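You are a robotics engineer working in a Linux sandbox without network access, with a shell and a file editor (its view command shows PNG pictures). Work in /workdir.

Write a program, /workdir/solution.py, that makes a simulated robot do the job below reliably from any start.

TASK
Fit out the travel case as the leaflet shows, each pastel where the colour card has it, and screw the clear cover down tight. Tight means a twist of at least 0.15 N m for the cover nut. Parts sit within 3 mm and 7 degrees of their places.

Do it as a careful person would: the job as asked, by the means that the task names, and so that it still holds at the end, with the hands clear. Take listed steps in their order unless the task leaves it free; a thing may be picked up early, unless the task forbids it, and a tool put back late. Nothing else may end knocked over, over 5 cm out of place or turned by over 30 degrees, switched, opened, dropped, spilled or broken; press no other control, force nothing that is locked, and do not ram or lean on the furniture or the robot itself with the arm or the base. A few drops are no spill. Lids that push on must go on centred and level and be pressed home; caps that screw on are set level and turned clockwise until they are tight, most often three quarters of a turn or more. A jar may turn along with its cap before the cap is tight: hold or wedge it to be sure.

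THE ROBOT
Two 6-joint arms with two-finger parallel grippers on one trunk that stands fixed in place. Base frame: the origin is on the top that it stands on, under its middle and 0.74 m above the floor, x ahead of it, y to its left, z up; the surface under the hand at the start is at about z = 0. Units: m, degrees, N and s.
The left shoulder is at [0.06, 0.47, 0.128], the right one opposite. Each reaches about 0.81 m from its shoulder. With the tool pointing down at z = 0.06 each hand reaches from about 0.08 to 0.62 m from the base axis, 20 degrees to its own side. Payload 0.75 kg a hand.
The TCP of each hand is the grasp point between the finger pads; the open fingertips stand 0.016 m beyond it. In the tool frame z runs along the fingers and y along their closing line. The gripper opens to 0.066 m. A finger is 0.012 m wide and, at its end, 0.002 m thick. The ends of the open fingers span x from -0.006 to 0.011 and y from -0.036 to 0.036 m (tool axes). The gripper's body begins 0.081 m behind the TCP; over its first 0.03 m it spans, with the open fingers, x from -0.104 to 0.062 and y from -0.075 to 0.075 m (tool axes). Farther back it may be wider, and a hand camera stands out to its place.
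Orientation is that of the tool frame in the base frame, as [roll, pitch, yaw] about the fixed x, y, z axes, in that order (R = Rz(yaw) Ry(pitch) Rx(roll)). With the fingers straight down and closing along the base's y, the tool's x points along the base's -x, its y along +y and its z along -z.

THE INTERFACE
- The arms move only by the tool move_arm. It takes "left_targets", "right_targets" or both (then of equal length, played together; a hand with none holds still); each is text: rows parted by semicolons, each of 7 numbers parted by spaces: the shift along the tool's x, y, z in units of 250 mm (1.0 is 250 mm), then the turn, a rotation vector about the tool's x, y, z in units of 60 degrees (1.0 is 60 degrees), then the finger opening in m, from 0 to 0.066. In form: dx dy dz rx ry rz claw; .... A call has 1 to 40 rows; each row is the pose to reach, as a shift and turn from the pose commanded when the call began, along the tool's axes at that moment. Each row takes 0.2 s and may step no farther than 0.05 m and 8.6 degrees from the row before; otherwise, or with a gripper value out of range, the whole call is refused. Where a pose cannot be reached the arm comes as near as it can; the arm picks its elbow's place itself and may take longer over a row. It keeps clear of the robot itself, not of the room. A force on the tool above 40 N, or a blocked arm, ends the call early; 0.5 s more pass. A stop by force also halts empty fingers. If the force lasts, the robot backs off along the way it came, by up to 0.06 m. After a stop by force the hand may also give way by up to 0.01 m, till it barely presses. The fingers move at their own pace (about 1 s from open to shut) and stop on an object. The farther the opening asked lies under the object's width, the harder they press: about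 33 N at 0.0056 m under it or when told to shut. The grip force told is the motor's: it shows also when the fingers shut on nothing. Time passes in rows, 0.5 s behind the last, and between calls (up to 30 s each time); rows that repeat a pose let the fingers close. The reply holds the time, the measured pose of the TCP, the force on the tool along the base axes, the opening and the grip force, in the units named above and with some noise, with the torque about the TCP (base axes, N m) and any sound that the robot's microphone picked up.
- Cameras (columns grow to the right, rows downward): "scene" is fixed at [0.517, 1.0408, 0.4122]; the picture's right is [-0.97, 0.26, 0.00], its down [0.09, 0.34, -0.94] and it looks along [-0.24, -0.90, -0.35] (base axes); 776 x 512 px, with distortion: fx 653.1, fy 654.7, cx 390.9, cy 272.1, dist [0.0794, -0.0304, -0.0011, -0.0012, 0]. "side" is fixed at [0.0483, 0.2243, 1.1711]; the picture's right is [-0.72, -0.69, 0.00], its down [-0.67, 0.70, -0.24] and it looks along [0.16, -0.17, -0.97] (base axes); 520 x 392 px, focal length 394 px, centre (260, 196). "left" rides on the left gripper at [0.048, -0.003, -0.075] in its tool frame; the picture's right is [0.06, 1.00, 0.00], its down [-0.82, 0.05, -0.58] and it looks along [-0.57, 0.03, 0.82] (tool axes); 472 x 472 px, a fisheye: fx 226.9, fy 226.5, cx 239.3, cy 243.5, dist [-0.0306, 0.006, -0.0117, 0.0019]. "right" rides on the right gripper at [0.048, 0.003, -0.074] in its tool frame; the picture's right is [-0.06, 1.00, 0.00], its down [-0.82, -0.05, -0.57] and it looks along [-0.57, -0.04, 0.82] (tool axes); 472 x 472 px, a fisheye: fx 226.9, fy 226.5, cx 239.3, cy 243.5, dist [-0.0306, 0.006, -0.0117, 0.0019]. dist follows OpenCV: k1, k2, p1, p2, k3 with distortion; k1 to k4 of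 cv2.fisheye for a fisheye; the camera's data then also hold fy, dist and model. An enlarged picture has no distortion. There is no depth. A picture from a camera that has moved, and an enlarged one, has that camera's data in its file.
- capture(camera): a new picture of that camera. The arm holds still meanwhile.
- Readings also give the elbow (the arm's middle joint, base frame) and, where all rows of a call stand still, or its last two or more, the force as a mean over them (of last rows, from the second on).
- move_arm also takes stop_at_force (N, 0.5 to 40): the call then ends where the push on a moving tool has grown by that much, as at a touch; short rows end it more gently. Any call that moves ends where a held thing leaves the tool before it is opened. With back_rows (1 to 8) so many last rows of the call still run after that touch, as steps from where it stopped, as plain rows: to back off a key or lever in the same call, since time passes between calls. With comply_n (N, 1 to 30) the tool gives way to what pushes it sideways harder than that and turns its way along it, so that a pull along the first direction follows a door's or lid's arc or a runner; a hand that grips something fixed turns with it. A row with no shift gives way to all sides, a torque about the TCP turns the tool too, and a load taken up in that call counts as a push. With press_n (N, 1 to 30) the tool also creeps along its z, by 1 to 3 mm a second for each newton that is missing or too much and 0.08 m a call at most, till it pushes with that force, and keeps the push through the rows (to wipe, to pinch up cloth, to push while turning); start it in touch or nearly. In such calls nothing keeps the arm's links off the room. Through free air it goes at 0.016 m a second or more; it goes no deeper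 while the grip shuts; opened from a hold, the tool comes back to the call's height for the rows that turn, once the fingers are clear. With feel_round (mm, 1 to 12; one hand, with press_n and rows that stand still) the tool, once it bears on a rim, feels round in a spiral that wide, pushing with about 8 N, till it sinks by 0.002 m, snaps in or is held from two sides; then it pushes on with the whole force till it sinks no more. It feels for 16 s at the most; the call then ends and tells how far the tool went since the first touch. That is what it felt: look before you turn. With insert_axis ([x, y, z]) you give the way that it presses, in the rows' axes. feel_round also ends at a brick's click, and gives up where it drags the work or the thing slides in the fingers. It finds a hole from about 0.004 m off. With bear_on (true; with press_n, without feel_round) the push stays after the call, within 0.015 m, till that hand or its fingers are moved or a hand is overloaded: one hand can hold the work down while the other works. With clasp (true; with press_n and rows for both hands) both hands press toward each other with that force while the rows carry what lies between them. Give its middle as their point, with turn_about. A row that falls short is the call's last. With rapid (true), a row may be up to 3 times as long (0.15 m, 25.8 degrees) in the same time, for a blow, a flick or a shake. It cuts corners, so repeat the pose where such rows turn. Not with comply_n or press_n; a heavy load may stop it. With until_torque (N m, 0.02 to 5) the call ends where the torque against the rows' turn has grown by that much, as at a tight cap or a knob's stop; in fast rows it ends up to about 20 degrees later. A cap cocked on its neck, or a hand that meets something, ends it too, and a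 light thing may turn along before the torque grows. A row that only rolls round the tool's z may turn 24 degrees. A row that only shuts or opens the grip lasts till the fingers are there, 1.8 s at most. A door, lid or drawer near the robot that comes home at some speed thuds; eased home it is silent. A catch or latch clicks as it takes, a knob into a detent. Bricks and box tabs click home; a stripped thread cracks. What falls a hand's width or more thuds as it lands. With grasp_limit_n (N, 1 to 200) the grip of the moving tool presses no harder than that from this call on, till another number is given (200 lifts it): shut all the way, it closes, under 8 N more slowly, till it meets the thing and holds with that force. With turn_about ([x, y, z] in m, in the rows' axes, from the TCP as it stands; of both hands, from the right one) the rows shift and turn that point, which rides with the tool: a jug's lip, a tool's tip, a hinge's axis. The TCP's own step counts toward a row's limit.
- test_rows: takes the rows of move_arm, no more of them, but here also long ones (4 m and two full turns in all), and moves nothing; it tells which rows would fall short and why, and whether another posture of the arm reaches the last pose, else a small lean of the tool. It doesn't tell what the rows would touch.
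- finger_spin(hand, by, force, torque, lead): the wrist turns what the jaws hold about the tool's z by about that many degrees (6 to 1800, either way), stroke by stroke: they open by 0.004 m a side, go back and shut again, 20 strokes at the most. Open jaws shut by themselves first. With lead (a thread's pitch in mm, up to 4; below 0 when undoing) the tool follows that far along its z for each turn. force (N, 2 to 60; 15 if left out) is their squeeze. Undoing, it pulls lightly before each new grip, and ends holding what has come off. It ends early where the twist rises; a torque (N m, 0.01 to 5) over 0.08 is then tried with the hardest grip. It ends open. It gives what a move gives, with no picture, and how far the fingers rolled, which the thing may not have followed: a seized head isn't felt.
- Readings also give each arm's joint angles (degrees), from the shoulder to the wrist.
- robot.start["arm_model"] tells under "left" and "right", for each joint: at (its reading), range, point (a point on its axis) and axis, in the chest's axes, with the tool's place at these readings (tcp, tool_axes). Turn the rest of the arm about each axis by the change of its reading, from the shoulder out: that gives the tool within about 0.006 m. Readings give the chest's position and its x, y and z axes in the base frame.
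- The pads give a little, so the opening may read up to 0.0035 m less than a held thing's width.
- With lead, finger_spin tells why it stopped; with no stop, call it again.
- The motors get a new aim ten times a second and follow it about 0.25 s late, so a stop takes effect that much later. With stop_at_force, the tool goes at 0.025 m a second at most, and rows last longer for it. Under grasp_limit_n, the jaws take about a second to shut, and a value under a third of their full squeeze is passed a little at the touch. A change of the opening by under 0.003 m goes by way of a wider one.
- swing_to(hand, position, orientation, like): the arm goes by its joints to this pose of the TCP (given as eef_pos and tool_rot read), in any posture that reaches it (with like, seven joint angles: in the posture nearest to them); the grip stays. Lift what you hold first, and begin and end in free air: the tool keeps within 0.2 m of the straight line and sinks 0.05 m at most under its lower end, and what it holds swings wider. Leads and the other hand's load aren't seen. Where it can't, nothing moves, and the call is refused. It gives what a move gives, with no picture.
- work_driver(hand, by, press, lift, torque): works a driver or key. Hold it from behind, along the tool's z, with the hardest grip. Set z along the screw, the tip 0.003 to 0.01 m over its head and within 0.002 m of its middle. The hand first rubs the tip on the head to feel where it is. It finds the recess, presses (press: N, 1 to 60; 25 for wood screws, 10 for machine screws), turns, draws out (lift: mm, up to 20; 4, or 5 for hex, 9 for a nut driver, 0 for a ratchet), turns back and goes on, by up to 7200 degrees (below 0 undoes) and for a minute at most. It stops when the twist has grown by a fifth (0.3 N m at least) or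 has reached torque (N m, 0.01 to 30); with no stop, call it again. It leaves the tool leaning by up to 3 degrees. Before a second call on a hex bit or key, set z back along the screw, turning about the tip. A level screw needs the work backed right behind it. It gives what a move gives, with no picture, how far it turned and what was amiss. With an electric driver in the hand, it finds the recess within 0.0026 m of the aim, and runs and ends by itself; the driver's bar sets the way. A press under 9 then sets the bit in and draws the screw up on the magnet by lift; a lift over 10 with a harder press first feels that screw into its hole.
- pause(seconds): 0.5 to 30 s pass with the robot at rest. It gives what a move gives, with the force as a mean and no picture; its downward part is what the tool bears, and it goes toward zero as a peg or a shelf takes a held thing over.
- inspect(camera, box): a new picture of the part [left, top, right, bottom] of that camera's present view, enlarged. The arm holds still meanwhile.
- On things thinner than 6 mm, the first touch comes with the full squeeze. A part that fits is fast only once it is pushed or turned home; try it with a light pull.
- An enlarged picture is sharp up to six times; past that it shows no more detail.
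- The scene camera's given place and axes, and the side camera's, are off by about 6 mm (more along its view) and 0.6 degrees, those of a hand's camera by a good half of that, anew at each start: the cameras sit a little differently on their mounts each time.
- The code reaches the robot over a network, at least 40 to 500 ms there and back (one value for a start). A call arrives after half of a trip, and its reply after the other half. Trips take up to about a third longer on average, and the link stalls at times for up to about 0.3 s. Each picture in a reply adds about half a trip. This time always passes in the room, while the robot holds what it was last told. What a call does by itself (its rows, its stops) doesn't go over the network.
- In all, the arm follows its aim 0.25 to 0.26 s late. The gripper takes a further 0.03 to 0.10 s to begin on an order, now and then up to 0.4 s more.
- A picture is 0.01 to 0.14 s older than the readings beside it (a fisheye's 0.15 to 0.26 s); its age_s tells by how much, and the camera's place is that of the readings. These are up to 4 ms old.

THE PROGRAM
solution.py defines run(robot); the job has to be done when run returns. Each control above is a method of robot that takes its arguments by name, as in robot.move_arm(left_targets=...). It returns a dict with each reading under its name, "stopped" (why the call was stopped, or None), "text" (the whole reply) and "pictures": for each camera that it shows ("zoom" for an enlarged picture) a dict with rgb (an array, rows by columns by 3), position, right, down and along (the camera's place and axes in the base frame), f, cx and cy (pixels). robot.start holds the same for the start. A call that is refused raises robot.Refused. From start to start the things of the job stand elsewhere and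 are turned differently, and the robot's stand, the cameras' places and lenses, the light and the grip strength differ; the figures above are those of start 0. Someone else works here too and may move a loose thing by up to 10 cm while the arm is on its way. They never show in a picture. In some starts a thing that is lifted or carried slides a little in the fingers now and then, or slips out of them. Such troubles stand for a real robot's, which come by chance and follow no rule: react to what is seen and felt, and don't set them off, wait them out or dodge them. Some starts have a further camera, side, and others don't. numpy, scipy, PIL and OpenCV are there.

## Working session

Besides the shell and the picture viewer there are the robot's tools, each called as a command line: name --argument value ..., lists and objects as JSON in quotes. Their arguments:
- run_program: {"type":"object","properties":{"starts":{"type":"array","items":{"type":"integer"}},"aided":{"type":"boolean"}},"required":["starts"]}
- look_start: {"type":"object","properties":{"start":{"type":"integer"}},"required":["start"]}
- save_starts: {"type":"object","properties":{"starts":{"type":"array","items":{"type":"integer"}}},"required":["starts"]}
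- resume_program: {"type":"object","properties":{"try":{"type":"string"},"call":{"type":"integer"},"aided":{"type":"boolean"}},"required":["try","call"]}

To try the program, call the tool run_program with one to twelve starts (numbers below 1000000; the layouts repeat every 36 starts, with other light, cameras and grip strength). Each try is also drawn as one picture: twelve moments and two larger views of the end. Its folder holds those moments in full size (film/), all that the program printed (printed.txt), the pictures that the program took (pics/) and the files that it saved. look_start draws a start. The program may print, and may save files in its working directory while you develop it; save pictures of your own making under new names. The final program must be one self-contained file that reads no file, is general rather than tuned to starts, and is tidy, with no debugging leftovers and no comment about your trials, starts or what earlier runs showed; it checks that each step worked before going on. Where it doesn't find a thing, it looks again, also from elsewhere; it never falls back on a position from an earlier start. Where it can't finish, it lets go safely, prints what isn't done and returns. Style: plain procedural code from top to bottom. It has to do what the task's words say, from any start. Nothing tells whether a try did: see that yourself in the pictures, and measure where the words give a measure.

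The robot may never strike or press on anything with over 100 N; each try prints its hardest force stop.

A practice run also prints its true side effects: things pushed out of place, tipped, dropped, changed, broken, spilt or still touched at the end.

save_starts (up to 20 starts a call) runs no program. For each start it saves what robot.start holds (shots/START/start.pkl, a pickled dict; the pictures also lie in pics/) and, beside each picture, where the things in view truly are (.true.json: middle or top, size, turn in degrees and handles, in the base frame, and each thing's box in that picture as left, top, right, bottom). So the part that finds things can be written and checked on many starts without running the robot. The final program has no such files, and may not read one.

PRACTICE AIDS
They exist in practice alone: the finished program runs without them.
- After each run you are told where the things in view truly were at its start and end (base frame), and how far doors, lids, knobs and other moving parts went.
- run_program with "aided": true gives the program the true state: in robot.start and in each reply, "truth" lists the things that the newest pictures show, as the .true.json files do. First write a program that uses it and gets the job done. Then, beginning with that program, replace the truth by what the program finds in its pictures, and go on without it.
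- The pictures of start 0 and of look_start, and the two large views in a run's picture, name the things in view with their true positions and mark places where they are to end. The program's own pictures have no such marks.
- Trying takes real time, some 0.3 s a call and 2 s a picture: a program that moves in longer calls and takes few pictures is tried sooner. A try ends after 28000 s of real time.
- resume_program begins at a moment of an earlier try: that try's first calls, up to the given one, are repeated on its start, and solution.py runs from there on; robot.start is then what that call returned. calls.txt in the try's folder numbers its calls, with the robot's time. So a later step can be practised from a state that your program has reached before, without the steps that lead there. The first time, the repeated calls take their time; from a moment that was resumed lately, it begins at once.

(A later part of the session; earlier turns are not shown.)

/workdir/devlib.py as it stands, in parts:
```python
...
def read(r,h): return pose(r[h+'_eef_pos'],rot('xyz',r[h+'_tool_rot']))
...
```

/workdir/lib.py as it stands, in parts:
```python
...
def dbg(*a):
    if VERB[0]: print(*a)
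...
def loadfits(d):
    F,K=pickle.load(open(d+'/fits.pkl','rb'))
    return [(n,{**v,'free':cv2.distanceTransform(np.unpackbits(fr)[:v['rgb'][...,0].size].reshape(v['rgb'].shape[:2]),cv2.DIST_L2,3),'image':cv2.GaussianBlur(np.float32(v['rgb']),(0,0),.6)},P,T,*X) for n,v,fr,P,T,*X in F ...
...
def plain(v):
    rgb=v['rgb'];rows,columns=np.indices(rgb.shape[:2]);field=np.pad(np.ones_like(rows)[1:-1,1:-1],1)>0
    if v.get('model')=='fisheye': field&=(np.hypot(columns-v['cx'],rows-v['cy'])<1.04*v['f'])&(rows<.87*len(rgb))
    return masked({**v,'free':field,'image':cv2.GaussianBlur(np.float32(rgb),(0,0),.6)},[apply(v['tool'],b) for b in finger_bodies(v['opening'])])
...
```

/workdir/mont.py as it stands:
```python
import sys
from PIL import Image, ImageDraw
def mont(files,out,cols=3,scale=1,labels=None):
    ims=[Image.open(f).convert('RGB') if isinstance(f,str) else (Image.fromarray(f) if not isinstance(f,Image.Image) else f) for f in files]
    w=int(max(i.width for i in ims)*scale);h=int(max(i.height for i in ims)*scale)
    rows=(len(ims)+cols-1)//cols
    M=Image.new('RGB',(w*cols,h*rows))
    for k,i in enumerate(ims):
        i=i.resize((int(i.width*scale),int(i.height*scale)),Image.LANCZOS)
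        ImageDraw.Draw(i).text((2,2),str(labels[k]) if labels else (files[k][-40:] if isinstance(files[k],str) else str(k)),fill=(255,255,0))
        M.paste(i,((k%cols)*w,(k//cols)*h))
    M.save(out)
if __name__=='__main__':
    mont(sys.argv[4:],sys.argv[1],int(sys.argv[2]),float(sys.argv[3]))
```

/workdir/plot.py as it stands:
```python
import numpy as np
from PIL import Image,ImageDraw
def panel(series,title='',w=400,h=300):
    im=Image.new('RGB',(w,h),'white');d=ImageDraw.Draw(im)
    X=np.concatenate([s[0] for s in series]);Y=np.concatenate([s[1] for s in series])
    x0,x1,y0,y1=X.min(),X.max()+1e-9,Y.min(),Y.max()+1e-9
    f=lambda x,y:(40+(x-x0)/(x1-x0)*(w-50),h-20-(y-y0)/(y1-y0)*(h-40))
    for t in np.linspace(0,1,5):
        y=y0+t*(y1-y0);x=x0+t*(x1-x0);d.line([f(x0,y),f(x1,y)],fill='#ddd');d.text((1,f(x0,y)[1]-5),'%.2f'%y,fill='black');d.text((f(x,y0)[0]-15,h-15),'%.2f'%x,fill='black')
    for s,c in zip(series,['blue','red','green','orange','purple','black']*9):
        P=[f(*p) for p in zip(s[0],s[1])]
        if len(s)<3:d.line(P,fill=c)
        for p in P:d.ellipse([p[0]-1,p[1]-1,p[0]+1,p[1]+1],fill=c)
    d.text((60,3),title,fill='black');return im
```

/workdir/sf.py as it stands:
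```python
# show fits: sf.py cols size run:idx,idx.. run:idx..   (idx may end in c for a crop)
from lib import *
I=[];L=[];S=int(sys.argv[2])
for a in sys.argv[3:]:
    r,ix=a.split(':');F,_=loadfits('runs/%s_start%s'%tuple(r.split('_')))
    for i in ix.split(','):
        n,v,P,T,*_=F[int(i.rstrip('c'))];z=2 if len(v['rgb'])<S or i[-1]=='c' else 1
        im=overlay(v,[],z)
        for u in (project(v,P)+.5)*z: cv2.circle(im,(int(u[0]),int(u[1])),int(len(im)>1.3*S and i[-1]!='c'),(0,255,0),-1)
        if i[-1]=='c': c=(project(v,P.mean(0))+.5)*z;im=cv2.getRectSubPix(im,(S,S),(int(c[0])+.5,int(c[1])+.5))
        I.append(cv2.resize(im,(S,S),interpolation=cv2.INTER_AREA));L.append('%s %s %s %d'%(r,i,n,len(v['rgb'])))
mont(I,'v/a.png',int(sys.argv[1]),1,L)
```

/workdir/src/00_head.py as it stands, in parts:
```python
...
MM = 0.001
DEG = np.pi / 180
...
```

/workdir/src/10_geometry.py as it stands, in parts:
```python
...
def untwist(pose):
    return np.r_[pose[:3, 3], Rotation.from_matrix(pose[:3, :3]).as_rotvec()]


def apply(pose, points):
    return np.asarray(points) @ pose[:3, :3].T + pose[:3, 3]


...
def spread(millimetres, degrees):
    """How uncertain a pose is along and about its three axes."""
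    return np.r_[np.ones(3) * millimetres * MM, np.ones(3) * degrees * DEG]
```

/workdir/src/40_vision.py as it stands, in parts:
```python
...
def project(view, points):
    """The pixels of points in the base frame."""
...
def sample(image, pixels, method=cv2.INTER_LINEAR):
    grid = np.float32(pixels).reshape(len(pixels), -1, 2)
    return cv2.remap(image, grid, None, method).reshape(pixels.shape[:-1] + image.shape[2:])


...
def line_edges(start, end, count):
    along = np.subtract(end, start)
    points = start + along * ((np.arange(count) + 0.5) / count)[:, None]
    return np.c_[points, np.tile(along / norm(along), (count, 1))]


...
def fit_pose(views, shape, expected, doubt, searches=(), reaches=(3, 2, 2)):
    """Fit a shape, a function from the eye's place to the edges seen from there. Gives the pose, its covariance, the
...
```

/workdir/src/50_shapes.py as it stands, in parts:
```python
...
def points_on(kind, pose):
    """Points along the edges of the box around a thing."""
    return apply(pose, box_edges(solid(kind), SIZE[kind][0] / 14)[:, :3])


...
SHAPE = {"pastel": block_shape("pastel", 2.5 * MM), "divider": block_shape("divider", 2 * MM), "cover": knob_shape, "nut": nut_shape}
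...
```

View /workdir/v/a.png

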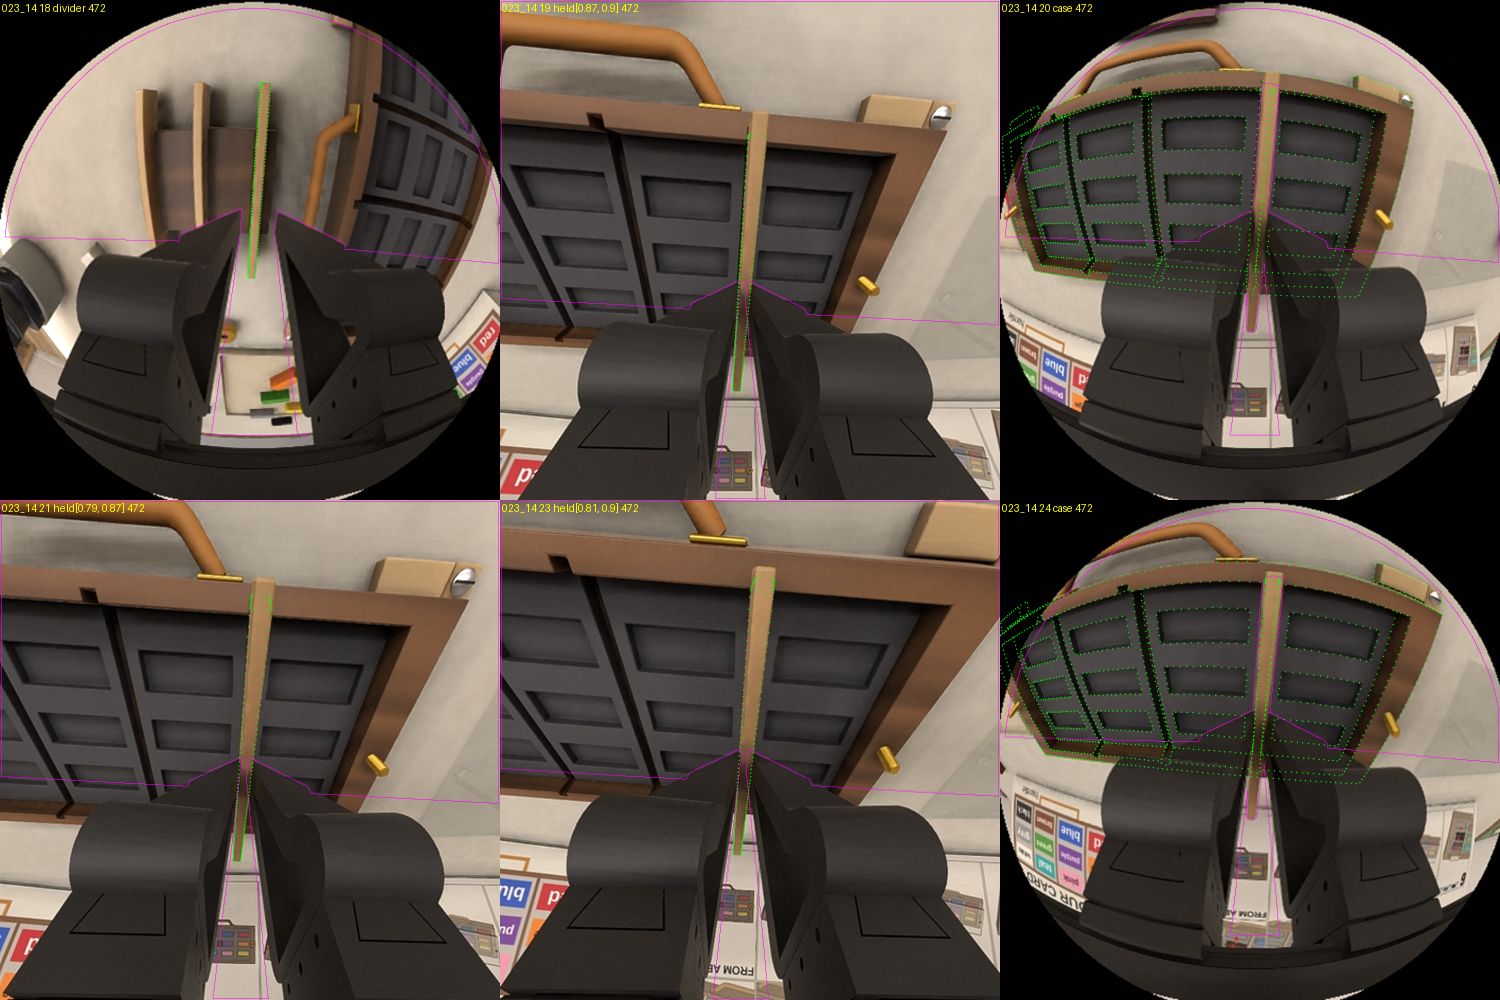

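```bash
cd /workdir && cat > tr.py <<'E'
# tr.py run name from to [step]: truth of the thing (name contains) nearest the moving hand
from lib import *
L=pickle.load(open('runs/%s/log.pkl'%sys.argv[1],'rb'))
p=np.zeros(3)
for i in range(int(sys.argv[3]),min(len(L),int(sys.argv[4])+1),int((sys.argv+[1])[5])):
    n,k,r=L[i]
    if isinstance(r,str): print(i,r);continue
    h='left' if 'left_targets' in k or k.get('camera')=='left' or k.get('hand')=='left' else 'right'
    if h+'_eef_pos' in r: p=np.array(r[h+'_eef_pos'])
    T=sorted((t for t in r.get('truth',[]) if sys.argv[2] in t['name']),key=lambda t:norm(p-t['centre']))[:1]
    print(i,n[:4],*([p*1e3,r[h+'_force'],r[h+'_grip_width']] if h+'_eef_pos' in r else []),*['%s y%s t%s'%(np.array(t['centre']+t['foot_top_z'])*1e3,t.get('yaw'),t.get('tilt')) for t in T])
E
python3 tr.py 023_start14 divider 58 127 2 | tr -s ' '; grep -h "held\[" runs/023_start*/dbg.txt | wc -l; grep -n "PLAN\|TROUBLE\|LEFT\|held\|STOPPED\|DROPPED\|seated" runs/023_start32/dbg.txt runs/023_start16/dbg.txt | tr -s ' ' | cut -c10-150 | head -64
```

```text
58 move [263.4 94.1 30.2] [-0.2, 0.6, 5.1] 0.004 [264. 100. 15. 4. 27.] y0.0 t0
60 move [389. 164.1 70.3] [0.5, -0.9, 1.3] 0.004 [386. 166. 56. 44. 67.] y90.0 t0
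62 insp [385. 166. 55. 44. 67.] y90.0 t0
64 move [383.2 163.8 60.4] [1.8, -1.7, 2.0] 0.004 [380. 166. 45. 34. 57.] y89.0 t0
66 move [384.4 163.8 57.5] [-5.2, 3.9, -1.0] 0.004 [381. 166. 43. 31. 55.] y90.0 t1
68 move [385.3 163.1 56.4] [2.6, -3.8, -0.5] 0.004 [381. 165. 42. 30. 53.] y90.0 t1
70 move [384.9 163.5 55.1] [4.8, -3.9, 2.2] 0.004 [381. 166. 40. 28. 53.] y90.0 t1
72 move [385. 163.6 52.7] [3.6, -0.9, 4.1] 0.004 [381. 166. 38. 23. 53.] y90.0 t3
74 move [385.3 163.3 50.2] [2.8, -2.0, 4.8] 0.004 [382. 165. 35. 18. 53.] y90.0 t6
76 move [384.6 163.5 46.7] [1.5, -0.2, 5.5] 0.004 [381. 165. 32. 12. 53.] y90.0 t9
78 move [384.8 163.4 71.9] [0.9, -0.3, 2.6] 0.004 [382. 165. 57. 40. 74.] y90.0 t6
80 insp [381. 165. 57. 39. 74.] y90.0 t6
82 move [381.4 162.6 68. ] [1.2, -1.0, 1.7] 0.004 [382. 165. 52. 35. 69.] y90.0 t6
84 insp [382. 165. 52. 34. 69.] y90.0 t6
86 move [382.1 162.4 61.2] [2.0, -0.4, 5.3] 0.004 [383. 165. 45. 29. 62.] y89.0 t5
88 move [383.5 162.7 56.1] [2.0, 0.2, 5.7] 0.004 [384. 165. 40. 28. 52.] y90.0 t3
90 move [383.6 163.1 55.6] [4.8, -0.9, 5.9] 0.004 [384. 166. 40. 28. 51.] y90.0 t3
92 move [383. 163.6 52.9] [4.7, -0.5, 3.3] 0.004 [384. 166. 37. 25. 48.] y90.0 t2
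94 move [383. 163.1 50.2] [5.4, 1.8, 3.6] 0.004 [383. 166. 34. 23. 46.] y90.0 t2
96 move [382.7 163.1 43.9] [6.4, 0.0, 4.5] 0.004 [383. 166. 28. 16. 40.] y90.0 t2
98 move [382.4 162.4 35.5] [7.3, 1.2, 3.9] 0.004 [383. 166. 20. 8. 31.] y90.0 t2
100 move [382.4 162.7 34.9] [4.6, 4.9, 4.9] 0.004 [383. 166. 19. 8. 30.] y90.0 t2
102 move [371.1 155.7 80.6] [-0.6, 0.4, -4.2] 0.004 [373. 159. 64. 40. 89.] y89.0 t13
104 capt [382. 164. 53. 29. 77.] y89.0 t13
106 move [379.6 164.1 83.9] [0.3, 0.3, -3.6] 0.004 [381. 166. 68. 44. 91.] y90.0 t12
108 capt [384. 163. 52. 35. 68.] y90.0 t8
110 move [384.2 162.4 61.7] [0.2, -1.1, 4.7] 0.004 [384. 163. 46. 30. 63.] y89.0 t8
112 move [385. 163. 58.3] [0.9, -2.5, 5.7] 0.004 [385. 164. 43. 30. 56.] y90.0 t7
114 move [384.9 163.4 56.3] [2.1, -1.9, 11.4] 0.004 [385. 164. 41. 29. 52.] y90.0 t7
116 move [383.9 164.4 53.5] [3.5, -1.3, 3.6] 0.004 [384. 165. 38. 24. 53.] y89.0 t7
118 move [383.6 165. 48.6] [-2.2, 3.0, 1.2] 0.004 [383. 166. 33. 20. 47.] y90.0 t6
120 move [384.5 164.4 42.3] [-4.5, 6.2, 5.9] 0.004 [384. 166. 27. 15. 39.] y90.0 t4
122 move [385. 163.8 38.5] [-2.8, 5.8, 3.7] 0.004 [385. 165. 23. 11. 35.] y90.0 t3
124 move [381.6 165.3 75.1] [-0.2, 0.3, -8.0] 0.0042 [381. 167. 60. 45. 74.] y90.0 t3
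126 capt [384. 164. 53. 38. 69.] y90.0 t4
340
start32/dbg.txt:53:47 PLAN divider 1 0.9 inf
start32/dbg.txt:72:63 fit#17 held[0.79, 0.91] 283 0.91 [-13.44 -0.32 3.57 -1.55 -4.11 0.61]
start32/dbg.txt:78:67 fit#19 held[0.79, 0.81] 232 0.79 [ 0.77 -0.14 -0.4 -0.34 -1.33 0.04]
start32/dbg.txt:93:78 LEFT divider 19.4
start32/dbg.txt:97:82 fit#21 held[0.67, 0.85] 206 0.85 [ 7.53 -0.27 -3.15 -0.63 -13.97 -0.26]
start32/dbg.txt:103:86 fit#23 held[0.83, 0.83] 200 0.83 [ 2.87 0.07 0.17 0.03 0.65 -0.14]
start32/dbg.txt:120:99 LEFT divider 18.0
start32/dbg.txt:124:103 fit#25 held[0.76, 0.93] 235 0.93 [ 9.27 0.45 3.77 0.01 -8.81 -0.85]
start32/dbg.txt:130:107 fit#27 held[0.84, 0.81] 242 0.84 [ 0.12 -0.03 0.49 -0.07 0.03 -0.03]
start32/dbg.txt:147:120 LEFT divider 7.7
start32/dbg.txt:148:120 TROUBLE the divider does not go home
start32/dbg.txt:152:124 fit#29 held[0.85, 0.83] 244 0.85 [-0. 0.01 0.15 -0.05 0.76 -0. ]
start32/dbg.txt:160:131 PLAN divider 1 1.0 inf
start32/dbg.txt:178:146 fit#31 held[0.87, 0.87] 276 0.87 [-0.87 -0.21 0.27 -1.32 -3.36 0.54]
start32/dbg.txt:198:162 LEFT divider 2.6
start32/dbg.txt:201:166 fit#34 seated divider 215 0.94 [ 0.37 1.23 -0.59 2.14 0.6 -0.15]
start32/dbg.txt:202:166 PLAN divider 2 0.9 inf
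start32/dbg.txt:207:168 TROUBLE the divider is not where it was
start32/dbg.txt:228:202 PLAN divider 2 0.9 inf
start32/dbg.txt:245:216 fit#37 held[0.82, 0.79] 280 0.82 [-2.39 -0.17 0.09 -0.53 -1.67 0.32]
start32/dbg.txt:261:228 LEFT divider 21.6
start32/dbg.txt:265:232 fit#39 held[0.84, 0.91] 180 0.91 [ 1.25 0.14 5.77 -0.85 -0.99 0.06]
start32/dbg.txt:288:251 LEFT divider 6.0
start32/dbg.txt:292:255 fit#41 held[0.84, 0.83] 289 0.84 [-0.08 -0.11 0.09 -0.19 0.09 0.15]
start32/dbg.txt:317:276 LEFT divider 9.1
start32/dbg.txt:321:280 fit#43 held[0.71, 0.81] 197 0.81 [ 5.43 0.04 1.77 -0.24 10.87 0.87]
start32/dbg.txt:327:284 fit#45 held[0.8, 0.79] 200 0.8 [-0.99 -0.04 -0.53 0.05 -0.77 0.1 ]
start32/dbg.txt:344:297 LEFT divider 20.5
start32/dbg.txt:348:301 fit#47 held[0.75, 0.75] 204 0.75 [-1.39 0.02 0.38 -0. 6.55 0.38]
start32/dbg.txt:351:301 TROUBLE the divider does not go home
start32/dbg.txt:355:305 fit#49 held[0.73, 0.7] 199 0.73 [ 0.64 0.01 -0.05 -0. 1.16 -0.14]
start32/dbg.txt:361:310 PLAN divider 2 1.0 inf
start32/dbg.txt:366:312 TROUBLE the divider is not where it was
start32/dbg.txt:387:346 PLAN divider 2 1.0 inf
start32/dbg.txt:404:360 fit#52 held[0.73, 0.88] 283 0.88 [-1.69 -0.15 5.08 -1.53 -3.73 0.57]
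start32/dbg.txt:410:364 fit#54 held[0.95, 0.86] 185 0.95 [-2.58 -0.01 -0.23 0. -1.22 0.05]
start32/dbg.txt:430:380 LEFT divider 4.8
start32/dbg.txt:434:384 fit#56 held[0.96, 0.94] 182 0.96 [ 0.34 0.05 0.58 -0.05 -0.85 -0.12]
start32/dbg.txt:453:399 LEFT divider 5.2
start32/dbg.txt:457:403 fit#58 held[0.86, 0.94] 279 0.94 [-4.45 -0. 0.26 -0.02 -1.67 0.05]
start32/dbg.txt:475:417 LEFT divider 17.5
start32/dbg.txt:479:421 fit#60 held[0.72, 0.87] 186 0.87 [ 3.12 -0.34 -3.67 -0.99 -15.29 -0.42]
start32/dbg.txt:485:425 fit#62 held[0.84, 0.86] 190 0.84 [2.91 0. 0.11 0.04 0.76 0.01]
start32/dbg.txt:515:451 LEFT divider 14.2
start32/dbg.txt:516:451 TROUBLE the divider does not go home
start32/dbg.txt:520:455 fit#64 held[0.58, 0.81] 235 0.81 [-3.33 -1.42 -3.91 -1.98 6.07 1.32]
start32/dbg.txt:532:466 PLAN divider 2 1.0 inf
start32/dbg.txt:551:482 fit#66 held[0.79, 0.79] 280 0.79 [-0.29 -0.23 0.38 -0.86 -5.18 0.65]
start32/dbg.txt:557:486 fit#68 held[0.85, 0.87] 283 0.85 [-2.82 -0.03 1.16 -0.29 0.8 -0.03]
start32/dbg.txt:577:502 LEFT divider 11.5
start32/dbg.txt:581:506 fit#70 held[0.65, 0.83] 191 0.83 [ 3.47 -0.48 0.81 -1.44 -19.09 -0.25]
start32/dbg.txt:587:510 fit#72 held[0.82, 0.84] 196 0.82 [ 3.91 0.06 0.32 0.04 0.87 -0.08]
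start32/dbg.txt:609:528 LEFT divider 17.2
start32/dbg.txt:613:532 fit#74 held[0.57, 0.87] 164 0.87 [ 9.16 0.24 4.86 -0.67 -10.05 -0.97]
start32/dbg.txt:619:536 fit#76 held[0.82, 0.86] 167 0.82 [-0.13 0.11 0.44 0.14 0.35 -0.08]
start32/dbg.txt:642:555 LEFT divider 7.8
start32/dbg.txt:643:555 TROUBLE the divider does not go home
start32/dbg.txt:647:559 fit#78 held[0.88, 0.87] 236 0.88 [-1.47 0.39 -0.35 0.25 3.54 -0.17]
start32/dbg.txt:656:567 PLAN divider 2 1.1 inf
start32/dbg.txt:673:581 fit#80 held[0.8, 0.97] 184 0.97 [-0.38 0.09 3.98 -0.69 -4.12 0.65]
start32/dbg.txt:679:585 fit#82 held[0.86, 0.89] 291 0.86 [-2.34 -0.23 0.68 -0.73 1.84 -0.11]
start32/dbg.txt:696:598 LEFT divider 20.8
start32/dbg.txt:700:602 fit#84 held[0.73, 0.85] 204 0.85 [ 2.18 -0.36 -0.43 -0.94 -14.02 -0.16]
start32/dbg.txt:706:606 fit#86 held[0.88, 0.87] 203 0.88 [ 1.46 0.04 0.06 0.04 0.54 -0.04]
```

```bash
cd /workdir && cat > t10.py <<'E'
from lib import *
D=[]
for d in sorted(glob.glob('runs/023_start*')):
    if not os.path.isdir(d): continue
    F,K=loadfits(d);L=pickle.load(open(d+'/log.pkl','rb'));T=open(d+'/dbg.txt').read().split('\n')
    cur=None;first=False
    for l in T:
        p=l.split()
        if len(p)>2 and p[1]=='PLAN': cur=p[2];first=True
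        if len(p)>2 and p[1].startswith('fit#') and p[2].startswith('held') and cur=='divider':
            i=int(p[1][4:]);c=int(p[0])
            if i+1<len(F) and F[i+1][0]=='case':
                tr=sorted((t for t in L[c][2]['truth'] if 'divider' in t['name']),key=lambda t:-t['centre'][2])[:1]
                sl=lambda v:{k:x for k,x in v.items() if k not in('image','free')}|{'opening':.004}
                D.append(dict(run=d[5:],i=i,first=first,wide=sl(F[i+1][1]),zoom=sl(F[i][1]),expected=F[i][4],fit=F[i][3],case=F[i+1][3],truth=tr))
            first=False
pickle.dump(D,open('DV.pkl','wb'));print(len(D))
E
python3 t10.py; cat > t11.py <<'E'
from lib import *
D=pickle.load(open('DV.pkl','rb'));I=[];Lb=[];seen={}
for d in D:
    if d['first'] and seen.setdefault(d['run'],0)<2:
        seen[d['run']]+=1
        v=d['wide'];P=project(v,apply(d['expected'],[[-.063,0,.0226],[.063,0,.0226]]));P=P[np.argsort(P[:,1])]
        I.append(np.concatenate([cv2.resize(cv2.getRectSubPix(v['rgb'],(40,40),(float(p[0]),float(p[1]))),None,fx=4.5,fy=4.5,interpolation=cv2.INTER_CUBIC) for p in P]));Lb.append(d['run'][9:]+' %d'%d['i'])
mont(I,'v/a.png',8,1,Lb)
E
python3 t11.py
```

```text
79
```

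View /workdir/v/a.png

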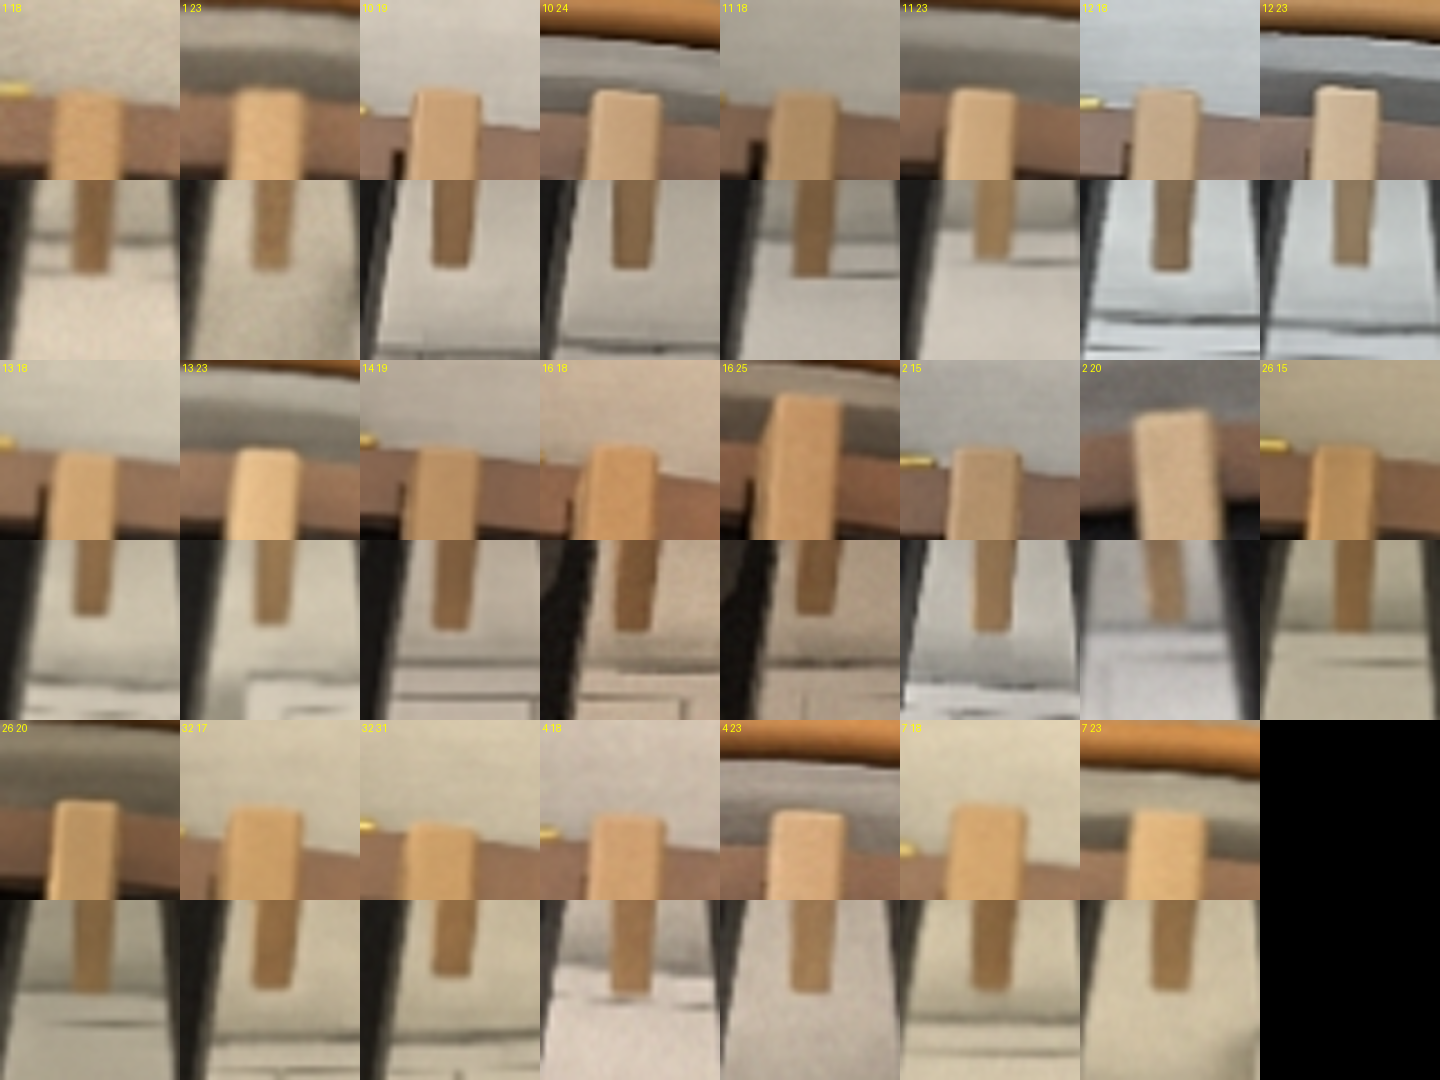

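```bash
cd /workdir && cat > t11.py <<'E'
from lib import *
D=pickle.load(open('DV.pkl','rb'))
def mk(ns,ne,hw=2.5):
    E=np.concatenate([line_edges([-.06,s*hw*MM,.0226],[.06,s*hw*MM,.0226],ns) for s in(1,-1)]+[line_edges([s*.063,-.0015,.0226],[s*.063,.0015,.0226],ne) for s in(1,-1)])
    return lambda eye:E
def run(shape,verbose=False):
    R=[]
    for d in D:
        if not d['truth']: continue
        V=[plain(d['wide']),plain(d['zoom'])];c=np.array([0,1,0]);e=d['expected']
        fits=[fit_pose(V,shape,e,spread((1.5-c)*[1,1,.4],.7+1.5*c),(16,5)),fit_pose(V,shape,e,spread((3-2.5*c)*[1.5,1,.5],1+8*c),(48,14,5))]
        f=fits[int(fits[1]['share']>fits[0]['share']+.06)]
        t=d['truth'][0];cx=.385 if abs(d['case'][0,3]-.385)<.02 else .335
        P=inv(d['case'])@f['pose'];ce=apply(P,[0,0,.0113]);K=points_on('divider',P)
        r=[(ce[0]+cx-t['centre'][0])*1e3,(ce[2]-t['centre'][2])*1e3,(np.ptp(K[:,2])-np.ptp(t['foot_top_z']))/.126/DEG]
        R.append([d['first'],*r])
        if verbose: print(d['run'],d['i'],int(d['first']),[round(float(x['share']),2) for x in fits],untwist(inv(e)@f['pose'])*U,'ERR',np.array(r))
    R=np.array(R)
    for k in(1,0): r=R[R[:,0]==k,1:];print(k,len(r),'mean',r.mean(0),'sd',r.std(0),'max',abs(r).max(0))
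run(SHAPE['divider']);run(mk(20,12));run(mk(12,12),True)
E
python3 t11.py | tr -s ' '
```

```text
1 38 mean [2.08 0.71 1.08] sd [4.01 1.4 1.64] max [16.6 4.09 6.69]
0 41 mean [ 3.47 3.9 -1.36] sd [4.46 3.04 3.08] max [13.3 12.05 6.37]
1 38 mean [0.37 0.64 1.33] sd [1.69 1.05 1.82] max [8.85 3.12 7.09]
0 41 mean [ 0.62 4.19 -1.76] sd [4.45 2.85 3.12] max [15.93 11.63 9.63]
023_start1 18 1 [0.92, 0.92] [-0.24 -0.09 0.18 0.08 0.75 0.02] ERR [-0.05 -0.15 -0.1 ]
023_start1 23 1 [1.0, 0.95] [-0.09 -0.09 0.17 0.07 0.08 0.03] ERR [0.26 0.43 0.47]
023_start1 28 1 [0.99, 1.0] [-0.04 -0.09 0.07 0.08 -0.47 0.05] ERR [0.35 1.9 0.39]
023_start10 19 1 [0.99, 0.87] [ 0.1 0.09 -0.02 -0.08 -0.06 0.18] ERR [0.45 0.21 0.29]
023_start10 24 1 [0.99, 0.67] [-0.17 0.08 -0. -0.05 -0.18 0.16] ERR [0.25 0.56 0.25]
023_start10 29 1 [0.98, 0.98] [-0.12 0.06 -0.06 -0.03 -0.71 0.18] ERR [0.19 0.78 0.55]
023_start11 18 1 [0.92, 0.92] [-0.35 0.04 0.3 -0.04 1.13 0.25] ERR [-0.18 -0.38 0.27]
023_start11 23 1 [0.96, 0.95] [ 0.24 0.09 -0.02 -0.07 -0.96 0.34] ERR [0.7 2.22 0.24]
023_start11 28 1 [0.95, 0.96] [-0.68 0.06 0.09 -0.06 -0.56 0.25] ERR [0.88 1.57 0.22]
023_start12 18 1 [1.0, 0.94] [ 0.05 -0.06 -0.01 0.05 0.6 0.1 ] ERR [ 0.03 -0.31 0.52]
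023_start12 23 1 [0.99, 0.86] [ 0.25 -0.03 -0.09 0.04 -0.37 0.1 ] ERR [0.42 0.53 0.37]
023_start12 28 1 [1.0, 1.0] [ 0.08 -0.04 -0.07 0.03 -0.08 0.08] ERR [-0.24 0.07 -0.01]
023_start13 18 1 [0.99, 0.83] [ 0.23 0.11 -0.05 -0.09 -2.36 0.22] ERR [0.63 2.48 2.26]
023_start13 23 1 [0.95, 0.67] [ 0.17 0.04 0.1 -0.04 -0.83 0.15] ERR [0.32 0.88 0.39]
023_start13 28 1 [0.95, 0.99] [ 1.99 0.11 0.06 -0.09 -0.61 0.17] ERR [-0.07 1.66 0.64]
023_start14 19 1 [0.88, 0.76] [-0.63 -0.02 0.86 0.04 7.01 -0.5 ] ERR [0.15 0.92 6.76]
023_start14 21 0 [0.92, 0.8] [ 3.21 -0.15 0.33 0.13 3.23 -1.11] ERR [ 2.21 0.14 -2.19]
023_start14 23 0 [0.99, 0.69] [ 4.17 0. 0. -0. 2.09 0.06] ERR [-0.96 3.37 -3.49]
023_start14 25 0 [0.99, 0.85] [0.29 0. 0.51 0.01 6.84 0.43] ERR [-0.09 4.81 -4.61]
023_start14 27 0 [1.0, 1.0] [ 0.66 -0.03 0.05 0.04 0.2 0.16] ERR [ 0.72 4.53 -4.63]
023_start14 29 0 [0.9, 0.94] [-0.46 0.23 -0.1 -0.17 1.02 -0.05] ERR [ 1.57 9.01 -3.01]
023_start16 18 1 [0.97, 0.87] [-0.5 0.08 0.93 -0.08 7.39 -0.48] ERR [-0.17 0.8 7.07]
023_start16 20 0 [0.79, 0.88] [-1.3 0.12 1.82 -0.21 6.33 -1.06] ERR [1.62 0.46 1.59]
023_start16 25 1 [0.79, 0.62] [-1.18 0.05 0.89 -0.04 6.34 -0.32] ERR [6.08 0.79 5.98]
023_start16 27 0 [0.74, 0.81] [ 6.47 0.55 1.51 -0.9 12.12 -0.82] ERR [-2.95 -1.22 3.68]
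023_start16 29 0 [1.0, 0.96] [ 3.47 0.08 0.55 -0.08 3.29 -0.42] ERR [ 0.71 -1.12 1.01]
023_start16 31 0 [0.71, 0.74] [ 2.64 -0.21 0.34 0.18 1.91 -1.63] ERR [ 1.69 -2.15 -7.62]
023_start16 33 0 [0.81, 0.96] [ 9.96 -0.11 -2.1 0.2 -4.37 0.39] ERR [-1.82 7.15 3.26]
023_start16 35 0 [0.79, 0.82] [ 2.34 -0.05 -0.53 0.05 -1.72 0.19] ERR [-1.02 11.2 1.04]
023_start16 39 1 [0.92, 0.93] [ 0.54 0.09 1.25 -0.09 7.63 -0.49] ERR [0.26 0.53 7.2 ]
023_start16 44 1 [1.0, 0.88] [-0.32 -0.02 0.14 0.01 1.67 0.12] ERR [ 0.92 -0.76 0.8 ]
023_start2 15 1 [0.9, 0.8] [ 0.14 -0.07 0.05 0.05 0.71 0.18] ERR [-0.06 -0.52 0.55]
023_start2 20 1 [0.95, 0.95] [-2.4 0.06 0.3 -0.05 -1.95 -0.03] ERR [-0.16 0.39 1.49]
023_start2 22 0 [0.68, 0.66] [-4.63 -0.3 0.54 0.24 -3.96 1.39] ERR [ 0.03 -0.29 -4.76]
023_start2 24 0 [0.86, 0.7] [-3.1 0.05 -0.09 -0.03 -1.31 0.11] ERR [-0.78 2.96 -2.68]
023_start2 26 0 [0.91, 0.72] [-2.44 -0.01 -0.03 -0.01 -0.61 -0.06] ERR [-1.43 3.51 -1.85]
023_start2 28 0 [0.89, 0.7] [-1.16 -0.03 -0.2 0.03 -1.35 -0.05] ERR [-0.96 3.47 -2.61]
023_start2 30 0 [0.91, 0.72] [-1.14 0.05 0.03 -0.05 -0.71 0.03] ERR [-0.43 3.23 -2.31]
023_start2 35 1 [0.96, 0.96] [-0.31 0.06 0.24 -0.05 -0.74 0.01] ERR [ 1.39 -0.09 0.81]
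023_start26 15 1 [0.96, 0.96] [ 0.16 -0.05 0.14 0.05 0.86 0.2 ] ERR [-0.26 -0.04 0.54]
023_start26 20 1 [0.99, 0.96] [ 0.52 -0.05 0.21 0.05 1.29 0.14] ERR [-0.1 -0.87 0.41]
023_start26 25 1 [1.0, 1.0] [ 0.17 -0.05 0.18 0.04 1.16 0.2 ] ERR [ 0.34 -0.17 0.18]
023_start32 17 1 [0.82, 0.72] [ 0.23 0.1 0.25 -0.09 -0.04 0.37] ERR [ 0.2 0.69 -0.03]
023_start32 19 0 [0.69, 0.66] [ 0.81 0.01 -0.21 -0. -1.75 0.07] ERR [14.04 4.69 -3.47]
023_start32 21 0 [0.58, 0.62] [-0.84 0.23 0. -0.16 -2.91 -0.52] ERR [15.95 4.13 -4.95]
023_start32 23 0 [0.76, 0.59] [ 0.31 0.05 0.03 -0.03 -0.25 -0.04] ERR [ 9.6 2.93 -5.96]
023_start32 25 0 [0.65, 0.83] [ 7.24 0.16 -0.09 -0.2 -6.46 -0.58] ERR [ 1.63 2.19 -2.43]
023_start32 27 0 [0.9, 0.75] [ 2.31 -0.12 -1.01 0.11 -3.54 0.32] ERR [-2.47 4.6 3.24]
023_start32 31 1 [0.95, 0.86] [-0.86 0.23 -0.05 -0.19 -2.92 0.55] ERR [0.83 2.3 2.85]
023_start32 37 1 [0.86, 0.74] [-0.2 0.04 0.18 -0.05 -0.07 0.26] ERR [-0.18 0.46 0.69]
023_start32 39 0 [0.88, 0.81] [ 1.88 0.02 1.31 -0. 7.54 -0.64] ERR [-0.3 1.87 6.64]
023_start32 41 0 [0.75, 0.81] [-0.49 0.01 0.48 -0.02 2.92 0.01] ERR [2.71 6.77 1.3 ]
023_start32 43 0 [0.84, 0.9] [-2.5 -0.07 0.5 0.08 6.93 0.98] ERR [ 1.34 6.41 -7.26]
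023_start32 45 0 [0.9, 0.88] [-1.07 -0.03 -0.43 0.05 -1.01 0.06] ERR [-4.14 9.06 -3.83]
023_start32 47 0 [0.9, 0.88] [-1.64 0. 0.7 0.02 6.13 0.38] ERR [-4.81 9.02 -5.24]
023_start32 52 1 [0.86, 0.76] [-1.2 0.23 0.3 -0.17 2.37 0.45] ERR [-2.08 0.7 1.85]
023_start32 54 0 [0.83, 0.89] [-3.6 0.04 1.16 -0.08 2.56 -0.12] ERR [ 2.71 6.17 -1.2 ]
023_start32 56 0 [0.94, 0.96] [-0.17 0.05 0.41 -0.05 1.39 -0.17] ERR [ 2.21 5.06 -0.04]
023_start32 58 0 [0.96, 0.99] [-0.23 0.01 0.35 -0. 0.79 -0.05] ERR [ 1.84 6.12 -0.88]
023_start32 60 0 [0.73, 0.81] [10.74 0.08 0.87 -0.12 2.75 -1.93] ERR [-3.8 7.08 -6.55]
023_start32 62 0 [0.78, 0.89] [ 8.48 0.03 0.7 -0.04 2.05 -0.1 ] ERR [-2.09 4.32 -2.77]
023_start32 66 1 [0.82, 0.76] [ 5.43 0.08 0.41 -0.07 -0.64 0.32] ERR [1.18 0.61 0.36]
023_start32 68 0 [0.66, 0.85] [ 5.03 0.16 2.97 -0.23 7.06 -0.29] ERR [1.67 4.31 2.33]
023_start32 70 0 [0.5, 0.72] [10.98 0.24 1.83 -0.39 9.95 -0.95] ERR [-1.34 1.31 -1.92]
023_start32 72 0 [0.7, 0.97] [10.33 0.07 1.13 -0.09 2.29 -0.18] ERR [ 1.17 4.36 -3.65]
023_start32 74 0 [0.81, 0.73] [ 5.97 0.22 -1.01 -0.16 -5.79 -0.56] ERR [ 2.87 0.08 -3.59]
023_start32 76 0 [0.74, 0.68] [-3.89 0.15 0.8 -0.11 6.66 -0.2 ] ERR [2.98 5.98 5.93]
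023_start32 80 1 [0.87, 0.7] [ 0.47 0.02 0.33 -0.04 0.79 0.24] ERR [ 1.52 -0.04 -0.02]
023_start32 82 0 [0.96, 0.98] [-0.18 0.06 0.62 -0.05 3.76 -0.19] ERR [ 2.3 4.19 -1.18]
023_start32 84 0 [0.73, 0.73] [ 2.75 0.27 0.67 -0.21 4.94 -0.6 ] ERR [-0.24 4.46 -2.52]
023_start32 86 0 [0.74, 0.95] [11.31 0.07 1.1 -0.1 3.84 -0.16] ERR [-8.97 5.33 -1.7 ]
023_start32 88 0 [0.96, 0.99] [ 2.59 -0.01 0.17 0. 1.04 -0.06] ERR [-0.4 3.29 -3.21]
023_start32 90 0 [0.95, 0.96] [-0.57 0.05 0.35 -0.05 2.16 -0.15] ERR [-0.11 0.93 1.45]
023_start4 18 1 [0.98, 0.98] [-0.6 -0.06 0.2 0.07 2.31 0.08] ERR [-0.45 -0.34 1.75]
023_start4 23 1 [1.0, 0.98] [-0.2 -0.06 0.02 0.04 0.5 0.06] ERR [ 0.13 -0.27 0.76]
023_start4 28 1 [1.0, 1.0] [ 0.51 -0.08 0.1 0.07 0.45 0.08] ERR [-0.39 -0.47 0.15]
023_start7 18 1 [0.99, 0.98] [ 0.32 -0.03 0.97 0.05 5.73 -0. ] ERR [-0.72 1.31 5.41]
023_start7 23 1 [0.98, 0.98] [ 3.12 -0.04 0.62 0.03 2.31 0.02] ERR [-3.81 1.09 2.16]
023_start7 28 1 [0.99, 0.81] [-0.38 -0.03 -0.02 0.05 0.45 0.02] ERR [ 0.13 -0.12 0.1 ]
1 38 mean [0.23 0.51 1.44] sd [1.31 0.84 2.09] max [6.08 2.48 7.2 ]
0 41 mean [ 0.79 3.99 -1.72] sd [4.28 2.96 3.33] max [15.95 11.2 7.62]
```

```bash
cd /workdir && cat > t12.py <<'E'
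from lib import *
D=pickle.load(open('DV.pkl','rb'))
print([round(float(sample(plain(d['wide'])['free'],project(d['wide'],apply(d['expected'],[[-.063,0,.0226],[.063,0,.0226]]))).min()),1) for d in D if d['first']])
for d in D:
    if d['first'] and (d['run'][9:],d['i']) in(('2',20),('16',25),('7',23),('13',28)): print(d['run'],d['truth'],apply(d['expected'],[0,0,.0113])*1e3,d['case'][:3,3]*1e3)
import re
for d in sorted(glob.glob('runs/023_start*/dbg.txt')):
    first=False;n=0
    for l in open(d):
        p=l.split()
        if len(p)>2 and p[1]=='PLAN': cur=p[2:4];first=True
        if 'held[' in l and first:
            first=False;v=np.array(l.rsplit('[',1)[1].strip(' ]\n').split(),float)
            if cur[0]!='divider' and (norm(v[:3])>1.6 or norm(v[3:5])>2.5): print(d[9:16],cur[0],' '.join(p))
E
python3 t12.py
```

```text
[10.8, 10.8, 10.8, 10.1, 10.2, 10.8, 9.1, 9.6, 9.2, 11.7, 11.7, 11.6, 8.4, 8.4, 7.5, 7.8, 6.8, 6.2, 6.5, 5.0, 12.8, 8.8, 10.0, 12.2, 12.2, 12.2, 9.1, 9.2, 9.1, 9.1, 9.2, 9.1, 13.0, 13.0, 13.0, 12.8, 12.8, 12.8]
023_start13 [{'name': 'case divider', 'centre': [0.383, 0.034, 0.054], 'size': [0.005, 0.126, 0.022], 'yaw': 90.0, 'tilt': 1, 'foot_top_z': [0.043, 0.066]}] [390.98  32.8   55.46] [391.65  98.44   0.01]
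023_start16 [{'name': 'case divider', 'centre': [0.381, 0.1, 0.057], 'size': [0.005, 0.126, 0.022], 'yaw': 90.0, 'tilt': 1, 'foot_top_z': [0.045, 0.069]}] [392.63  98.38  57.06] [390.45  97.79   0.09]
023_start2 [{'name': 'case divider', 'centre': [0.382, -0.001, 0.058], 'size': [0.005, 0.126, 0.022], 'yaw': -90.0, 'tilt': 0, 'foot_top_z': [0.046, 0.07]}] [385.49  -2.13  58.32] [385.68  -1.67   0.21]
023_start7 [{'name': 'case divider', 'centre': [0.386, 0.1, 0.055], 'size': [0.005, 0.126, 0.022], 'yaw': 90.0, 'tilt': 0, 'foot_top_z': [0.044, 0.067]}] [384.37 102.33  55.46] [383.83 102.54  -0.03]
start1/ pastel 165 fit#33 held[0.64, 0.69] 56 0.64 [-1.67 -0.08 0.85 0.19 2.64 -0.09]
start1/ pastel 331 fit#57 held[0.55, 0.65] 56 0.65 [-0.32 0.01 1.82 -0.62 -0.07 -0.03]
start1/ nut 767 fit#113 held[0.59, 0.68] 44 0.68 [-0.24 0.45 0.08 2.44 0.56 -0.02]
start10 pastel 171 fit#34 held[0.62, 0.73] 56 0.73 [-1.2 0.06 1.39 -0.58 2.01 -0.39]
start10 pastel 224 fit#41 held[0.69, 0.74] 56 0.69 [-0.86 0.23 -1.36 0.02 0.47 -0.26]
start10 pastel 278 fit#48 held[0.64, 0.7] 56 0.7 [-0.93 0.26 1.89 0.17 1.58 -0.02]
start10 pastel 303 fit#50 held[0.79, 0.75] 57 0.79 [ 1.32 0.02 -1.09 -0.03 0.25 0.2 ]
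start10 pastel 393 fit#65 held[0.35, 0.68] 56 0.68 [-2.08 0.08 -4.14 0.31 0.46 0.05]
start10 pastel 458 fit#75 held[0.51, 0.64] 55 0.64 [-0.02 -0.17 -2.27 0.18 2.47 -0.28]
start10 pastel 551 fit#90 held[0.52, 0.64] 55 0.64 [-1.37 0.28 5.33 0.71 7.69 0.22]
start10 pastel 661 fit#104 held[0.5, 0.62] 55 0.62 [-1.79 0.23 4.3 0.41 6.1 0.08]
start11 pastel 165 fit#33 held[0.37, 0.58] 55 0.58 [ 2.65 0.23 -4.14 0.49 -2.45 -0.24]
start11 pastel 252 fit#42 held[0.39, 0.69] 56 0.69 [0.11 0.13 2.29 0.67 0.67 0. ]
start11 pastel 306 fit#49 held[0.52, 0.64] 56 0.64 [ 1.79 0.09 2.86 0.13 -2.69 0.57]
start11 pastel 358 fit#56 held[0.51, 0.61] 57 0.61 [ 2.47 0.19 3.13 0.73 -2.28 0.28]
start11 pastel 386 fit#61 held[0.54, 0.61] 56 0.61 [ 0.91 0.07 2.03 0.44 -2.62 0.3 ]
start11 pastel 505 fit#78 held[0.64, 0.71] 56 0.71 [-0.81 0.14 2.12 0.73 0.77 0.22]
start11 pastel 560 fit#85 held[0.45, 0.7] 56 0.7 [ 0.84 0.18 2.54 0.97 0.48 -0.28]
start11 nut 929 fit#121 held[0.56, 0.63] 59 0.63 [-0.33 0.53 1.77 0.34 0.7 0. ]
start12 pastel 161 fit#33 held[0.63, 0.7] 57 0.7 [ 0.12 -0.2 0.19 -0.42 -2.72 0.2 ]
start12 pastel 245 fit#45 held[0.61, 0.65] 56 0.61 [-0.72 0.15 1.44 0.19 1.15 -0.1 ]
start12 pastel 489 fit#81 held[0.47, 0.66] 56 0.66 [-0.42 0.27 1.12 0.35 2.7 0.13]
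start13 pastel 303 fit#49 held[0.57, 0.63] 55 0.63 [ 0.85 -0.05 0.93 -0.26 -2.82 0.34]
start13 pastel 525 fit#80 held[0.56, 0.69] 51 0.69 [ 1.13 0.07 -2.22 -0.27 -1.22 0. ]
start13 pastel 655 fit#100 held[0.4, 0.62] 55 0.62 [-0.01 0.04 -4.66 -0.29 0.85 -0.15]
start13 the 691 fit#105 held[0.93, 0.93] 75 0.93 [ 0.38 1.27 2.25 -0.05 0.01 0.03]
start13 nut 872 fit#118 held[0.53, 0.67] 59 0.67 [-0.15 -1.4 2.49 -0.12 0.26 -0. ]
start16 pastel 318 fit#51 held[0.65, 0.77] 56 0.77 [ 0.34 0.22 1.9 0.39 -1.21 0.47]
start16 pastel 349 fit#56 held[0.77, 0.81] 52 0.77 [0.08 0.18 0.07 0.27 3.22 0.27]
start16 pastel 404 fit#63 held[0.59, 0.73] 57 0.73 [ 1.35 0.18 2.41 0.1 -1.79 0.09]
start16 pastel 455 fit#70 held[0.61, 0.67] 56 0.67 [ 1.22 0.31 2.57 0.52 -3.19 0.01]
start16 pastel 485 fit#75 held[0.52, 0.53] 52 0.52 [-1.56 0.11 1.66 0.18 3.52 0.48]
start16 pastel 673 fit#102 held[0.53, 0.67] 53 0.67 [-1.08 0.16 2.93 -1.18 3.99 -0.65]
start16 nut 901 fit#129 held[0.65, 0.74] 61 0.74 [-0.02 0.83 1.59 0.19 0.19 0. ]
start2/ pastel 259 fit#40 held[0.45, 0.6] 52 0.6 [ 0.2 -0.09 -3.13 0.9 -2.79 -0.27]
start26 pastel 162 fit#30 held[0.5, 0.64] 55 0.64 [ 1.3 0.03 2.18 0.44 -2.25 0.05]
start26 pastel 191 fit#35 held[0.54, 0.63] 57 0.63 [0.59 0.04 2.14 0.16 0.8 0.17]
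start26 pastel 278 fit#47 held[0.49, 0.66] 57 0.66 [0.87 0.13 1.99 0.89 0.36 0.01]
start26 pastel 387 fit#61 held[0.5, 0.59] 57 0.59 [ 0.87 0.03 1.62 0.02 -3.9 0.21]
start26 pastel 422 fit#68 held[0.36, 0.52] 48 0.52 [ 4.23 0.23 7.59 -0.82 3.62 0.58]
start26 pastel 517 fit#82 held[0.53, 0.44] 53 0.53 [-0.7 -0.2 1.38 0.15 3.2 0.11]
start26 pastel 573 fit#89 held[0.52, 0.62] 56 0.62 [0.78 0. 2.32 0.23 0.86 0. ]
start26 pastel 628 fit#96 held[0.52, 0.64] 56 0.64 [ 1.38 0.09 3.18 1.13 -2.3 -0.26]
start26 pastel 655 fit#101 held[0.5, 0.64] 57 0.64 [-0.86 0.09 2.31 0.48 2.88 0.36]
start4/ pastel 184 fit#35 held[0.71, 0.71] 57 0.71 [ 0.81 -0.04 1.8 0.32 0.88 -0.21]
start4/ pastel 269 fit#47 held[0.65, 0.71] 55 0.65 [-0.46 -0.11 1.66 -0.1 0.98 0.19]
start4/ pastel 349 fit#54 held[0.58, 0.64] 64 0.64 [-0.05 0.37 -1.56 -2.92 0.48 0.01]
start4/ pastel 371 fit#56 held[0.57, 0.63] 56 0.63 [ 0.58 -0. 2.18 0.31 -2.65 -0.29]
start4/ pastel 555 fit#70 held[0.62, 0.62] 50 0.62 [ 2.11 -0.17 0.5 -0.24 -0.65 0.17]
start7/ pastel 165 fit#33 held[0.7, 0.69] 56 0.7 [ 0.05 0.12 0.31 -0.21 2.55 0.05]
start7/ pastel 272 fit#47 held[0.64, 0.67] 55 0.64 [-1.67 0.19 1.72 -0.01 -0.48 -0.29]
start7/ pastel 361 fit#57 held[0.45, 0.62] 57 0.62 [ 0.32 0.14 1.1 1.01 -2.88 -0.2 ]
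start7/ pastel 492 fit#72 held[0.57, 0.72] 55 0.72 [-0.63 0.08 2.04 0.25 -1.07 -0.29]
```

```bash
cd /workdir && sed -i 's/int(len(im)>1.3\*S and i\[-1\]!=.c.)/1/' sf.py && python3 sf.py 3 472 023_10:65,90,104 023_11:33,56 023_26:68,96 023_13:100 023_16:102
```

```text
(no output)
```

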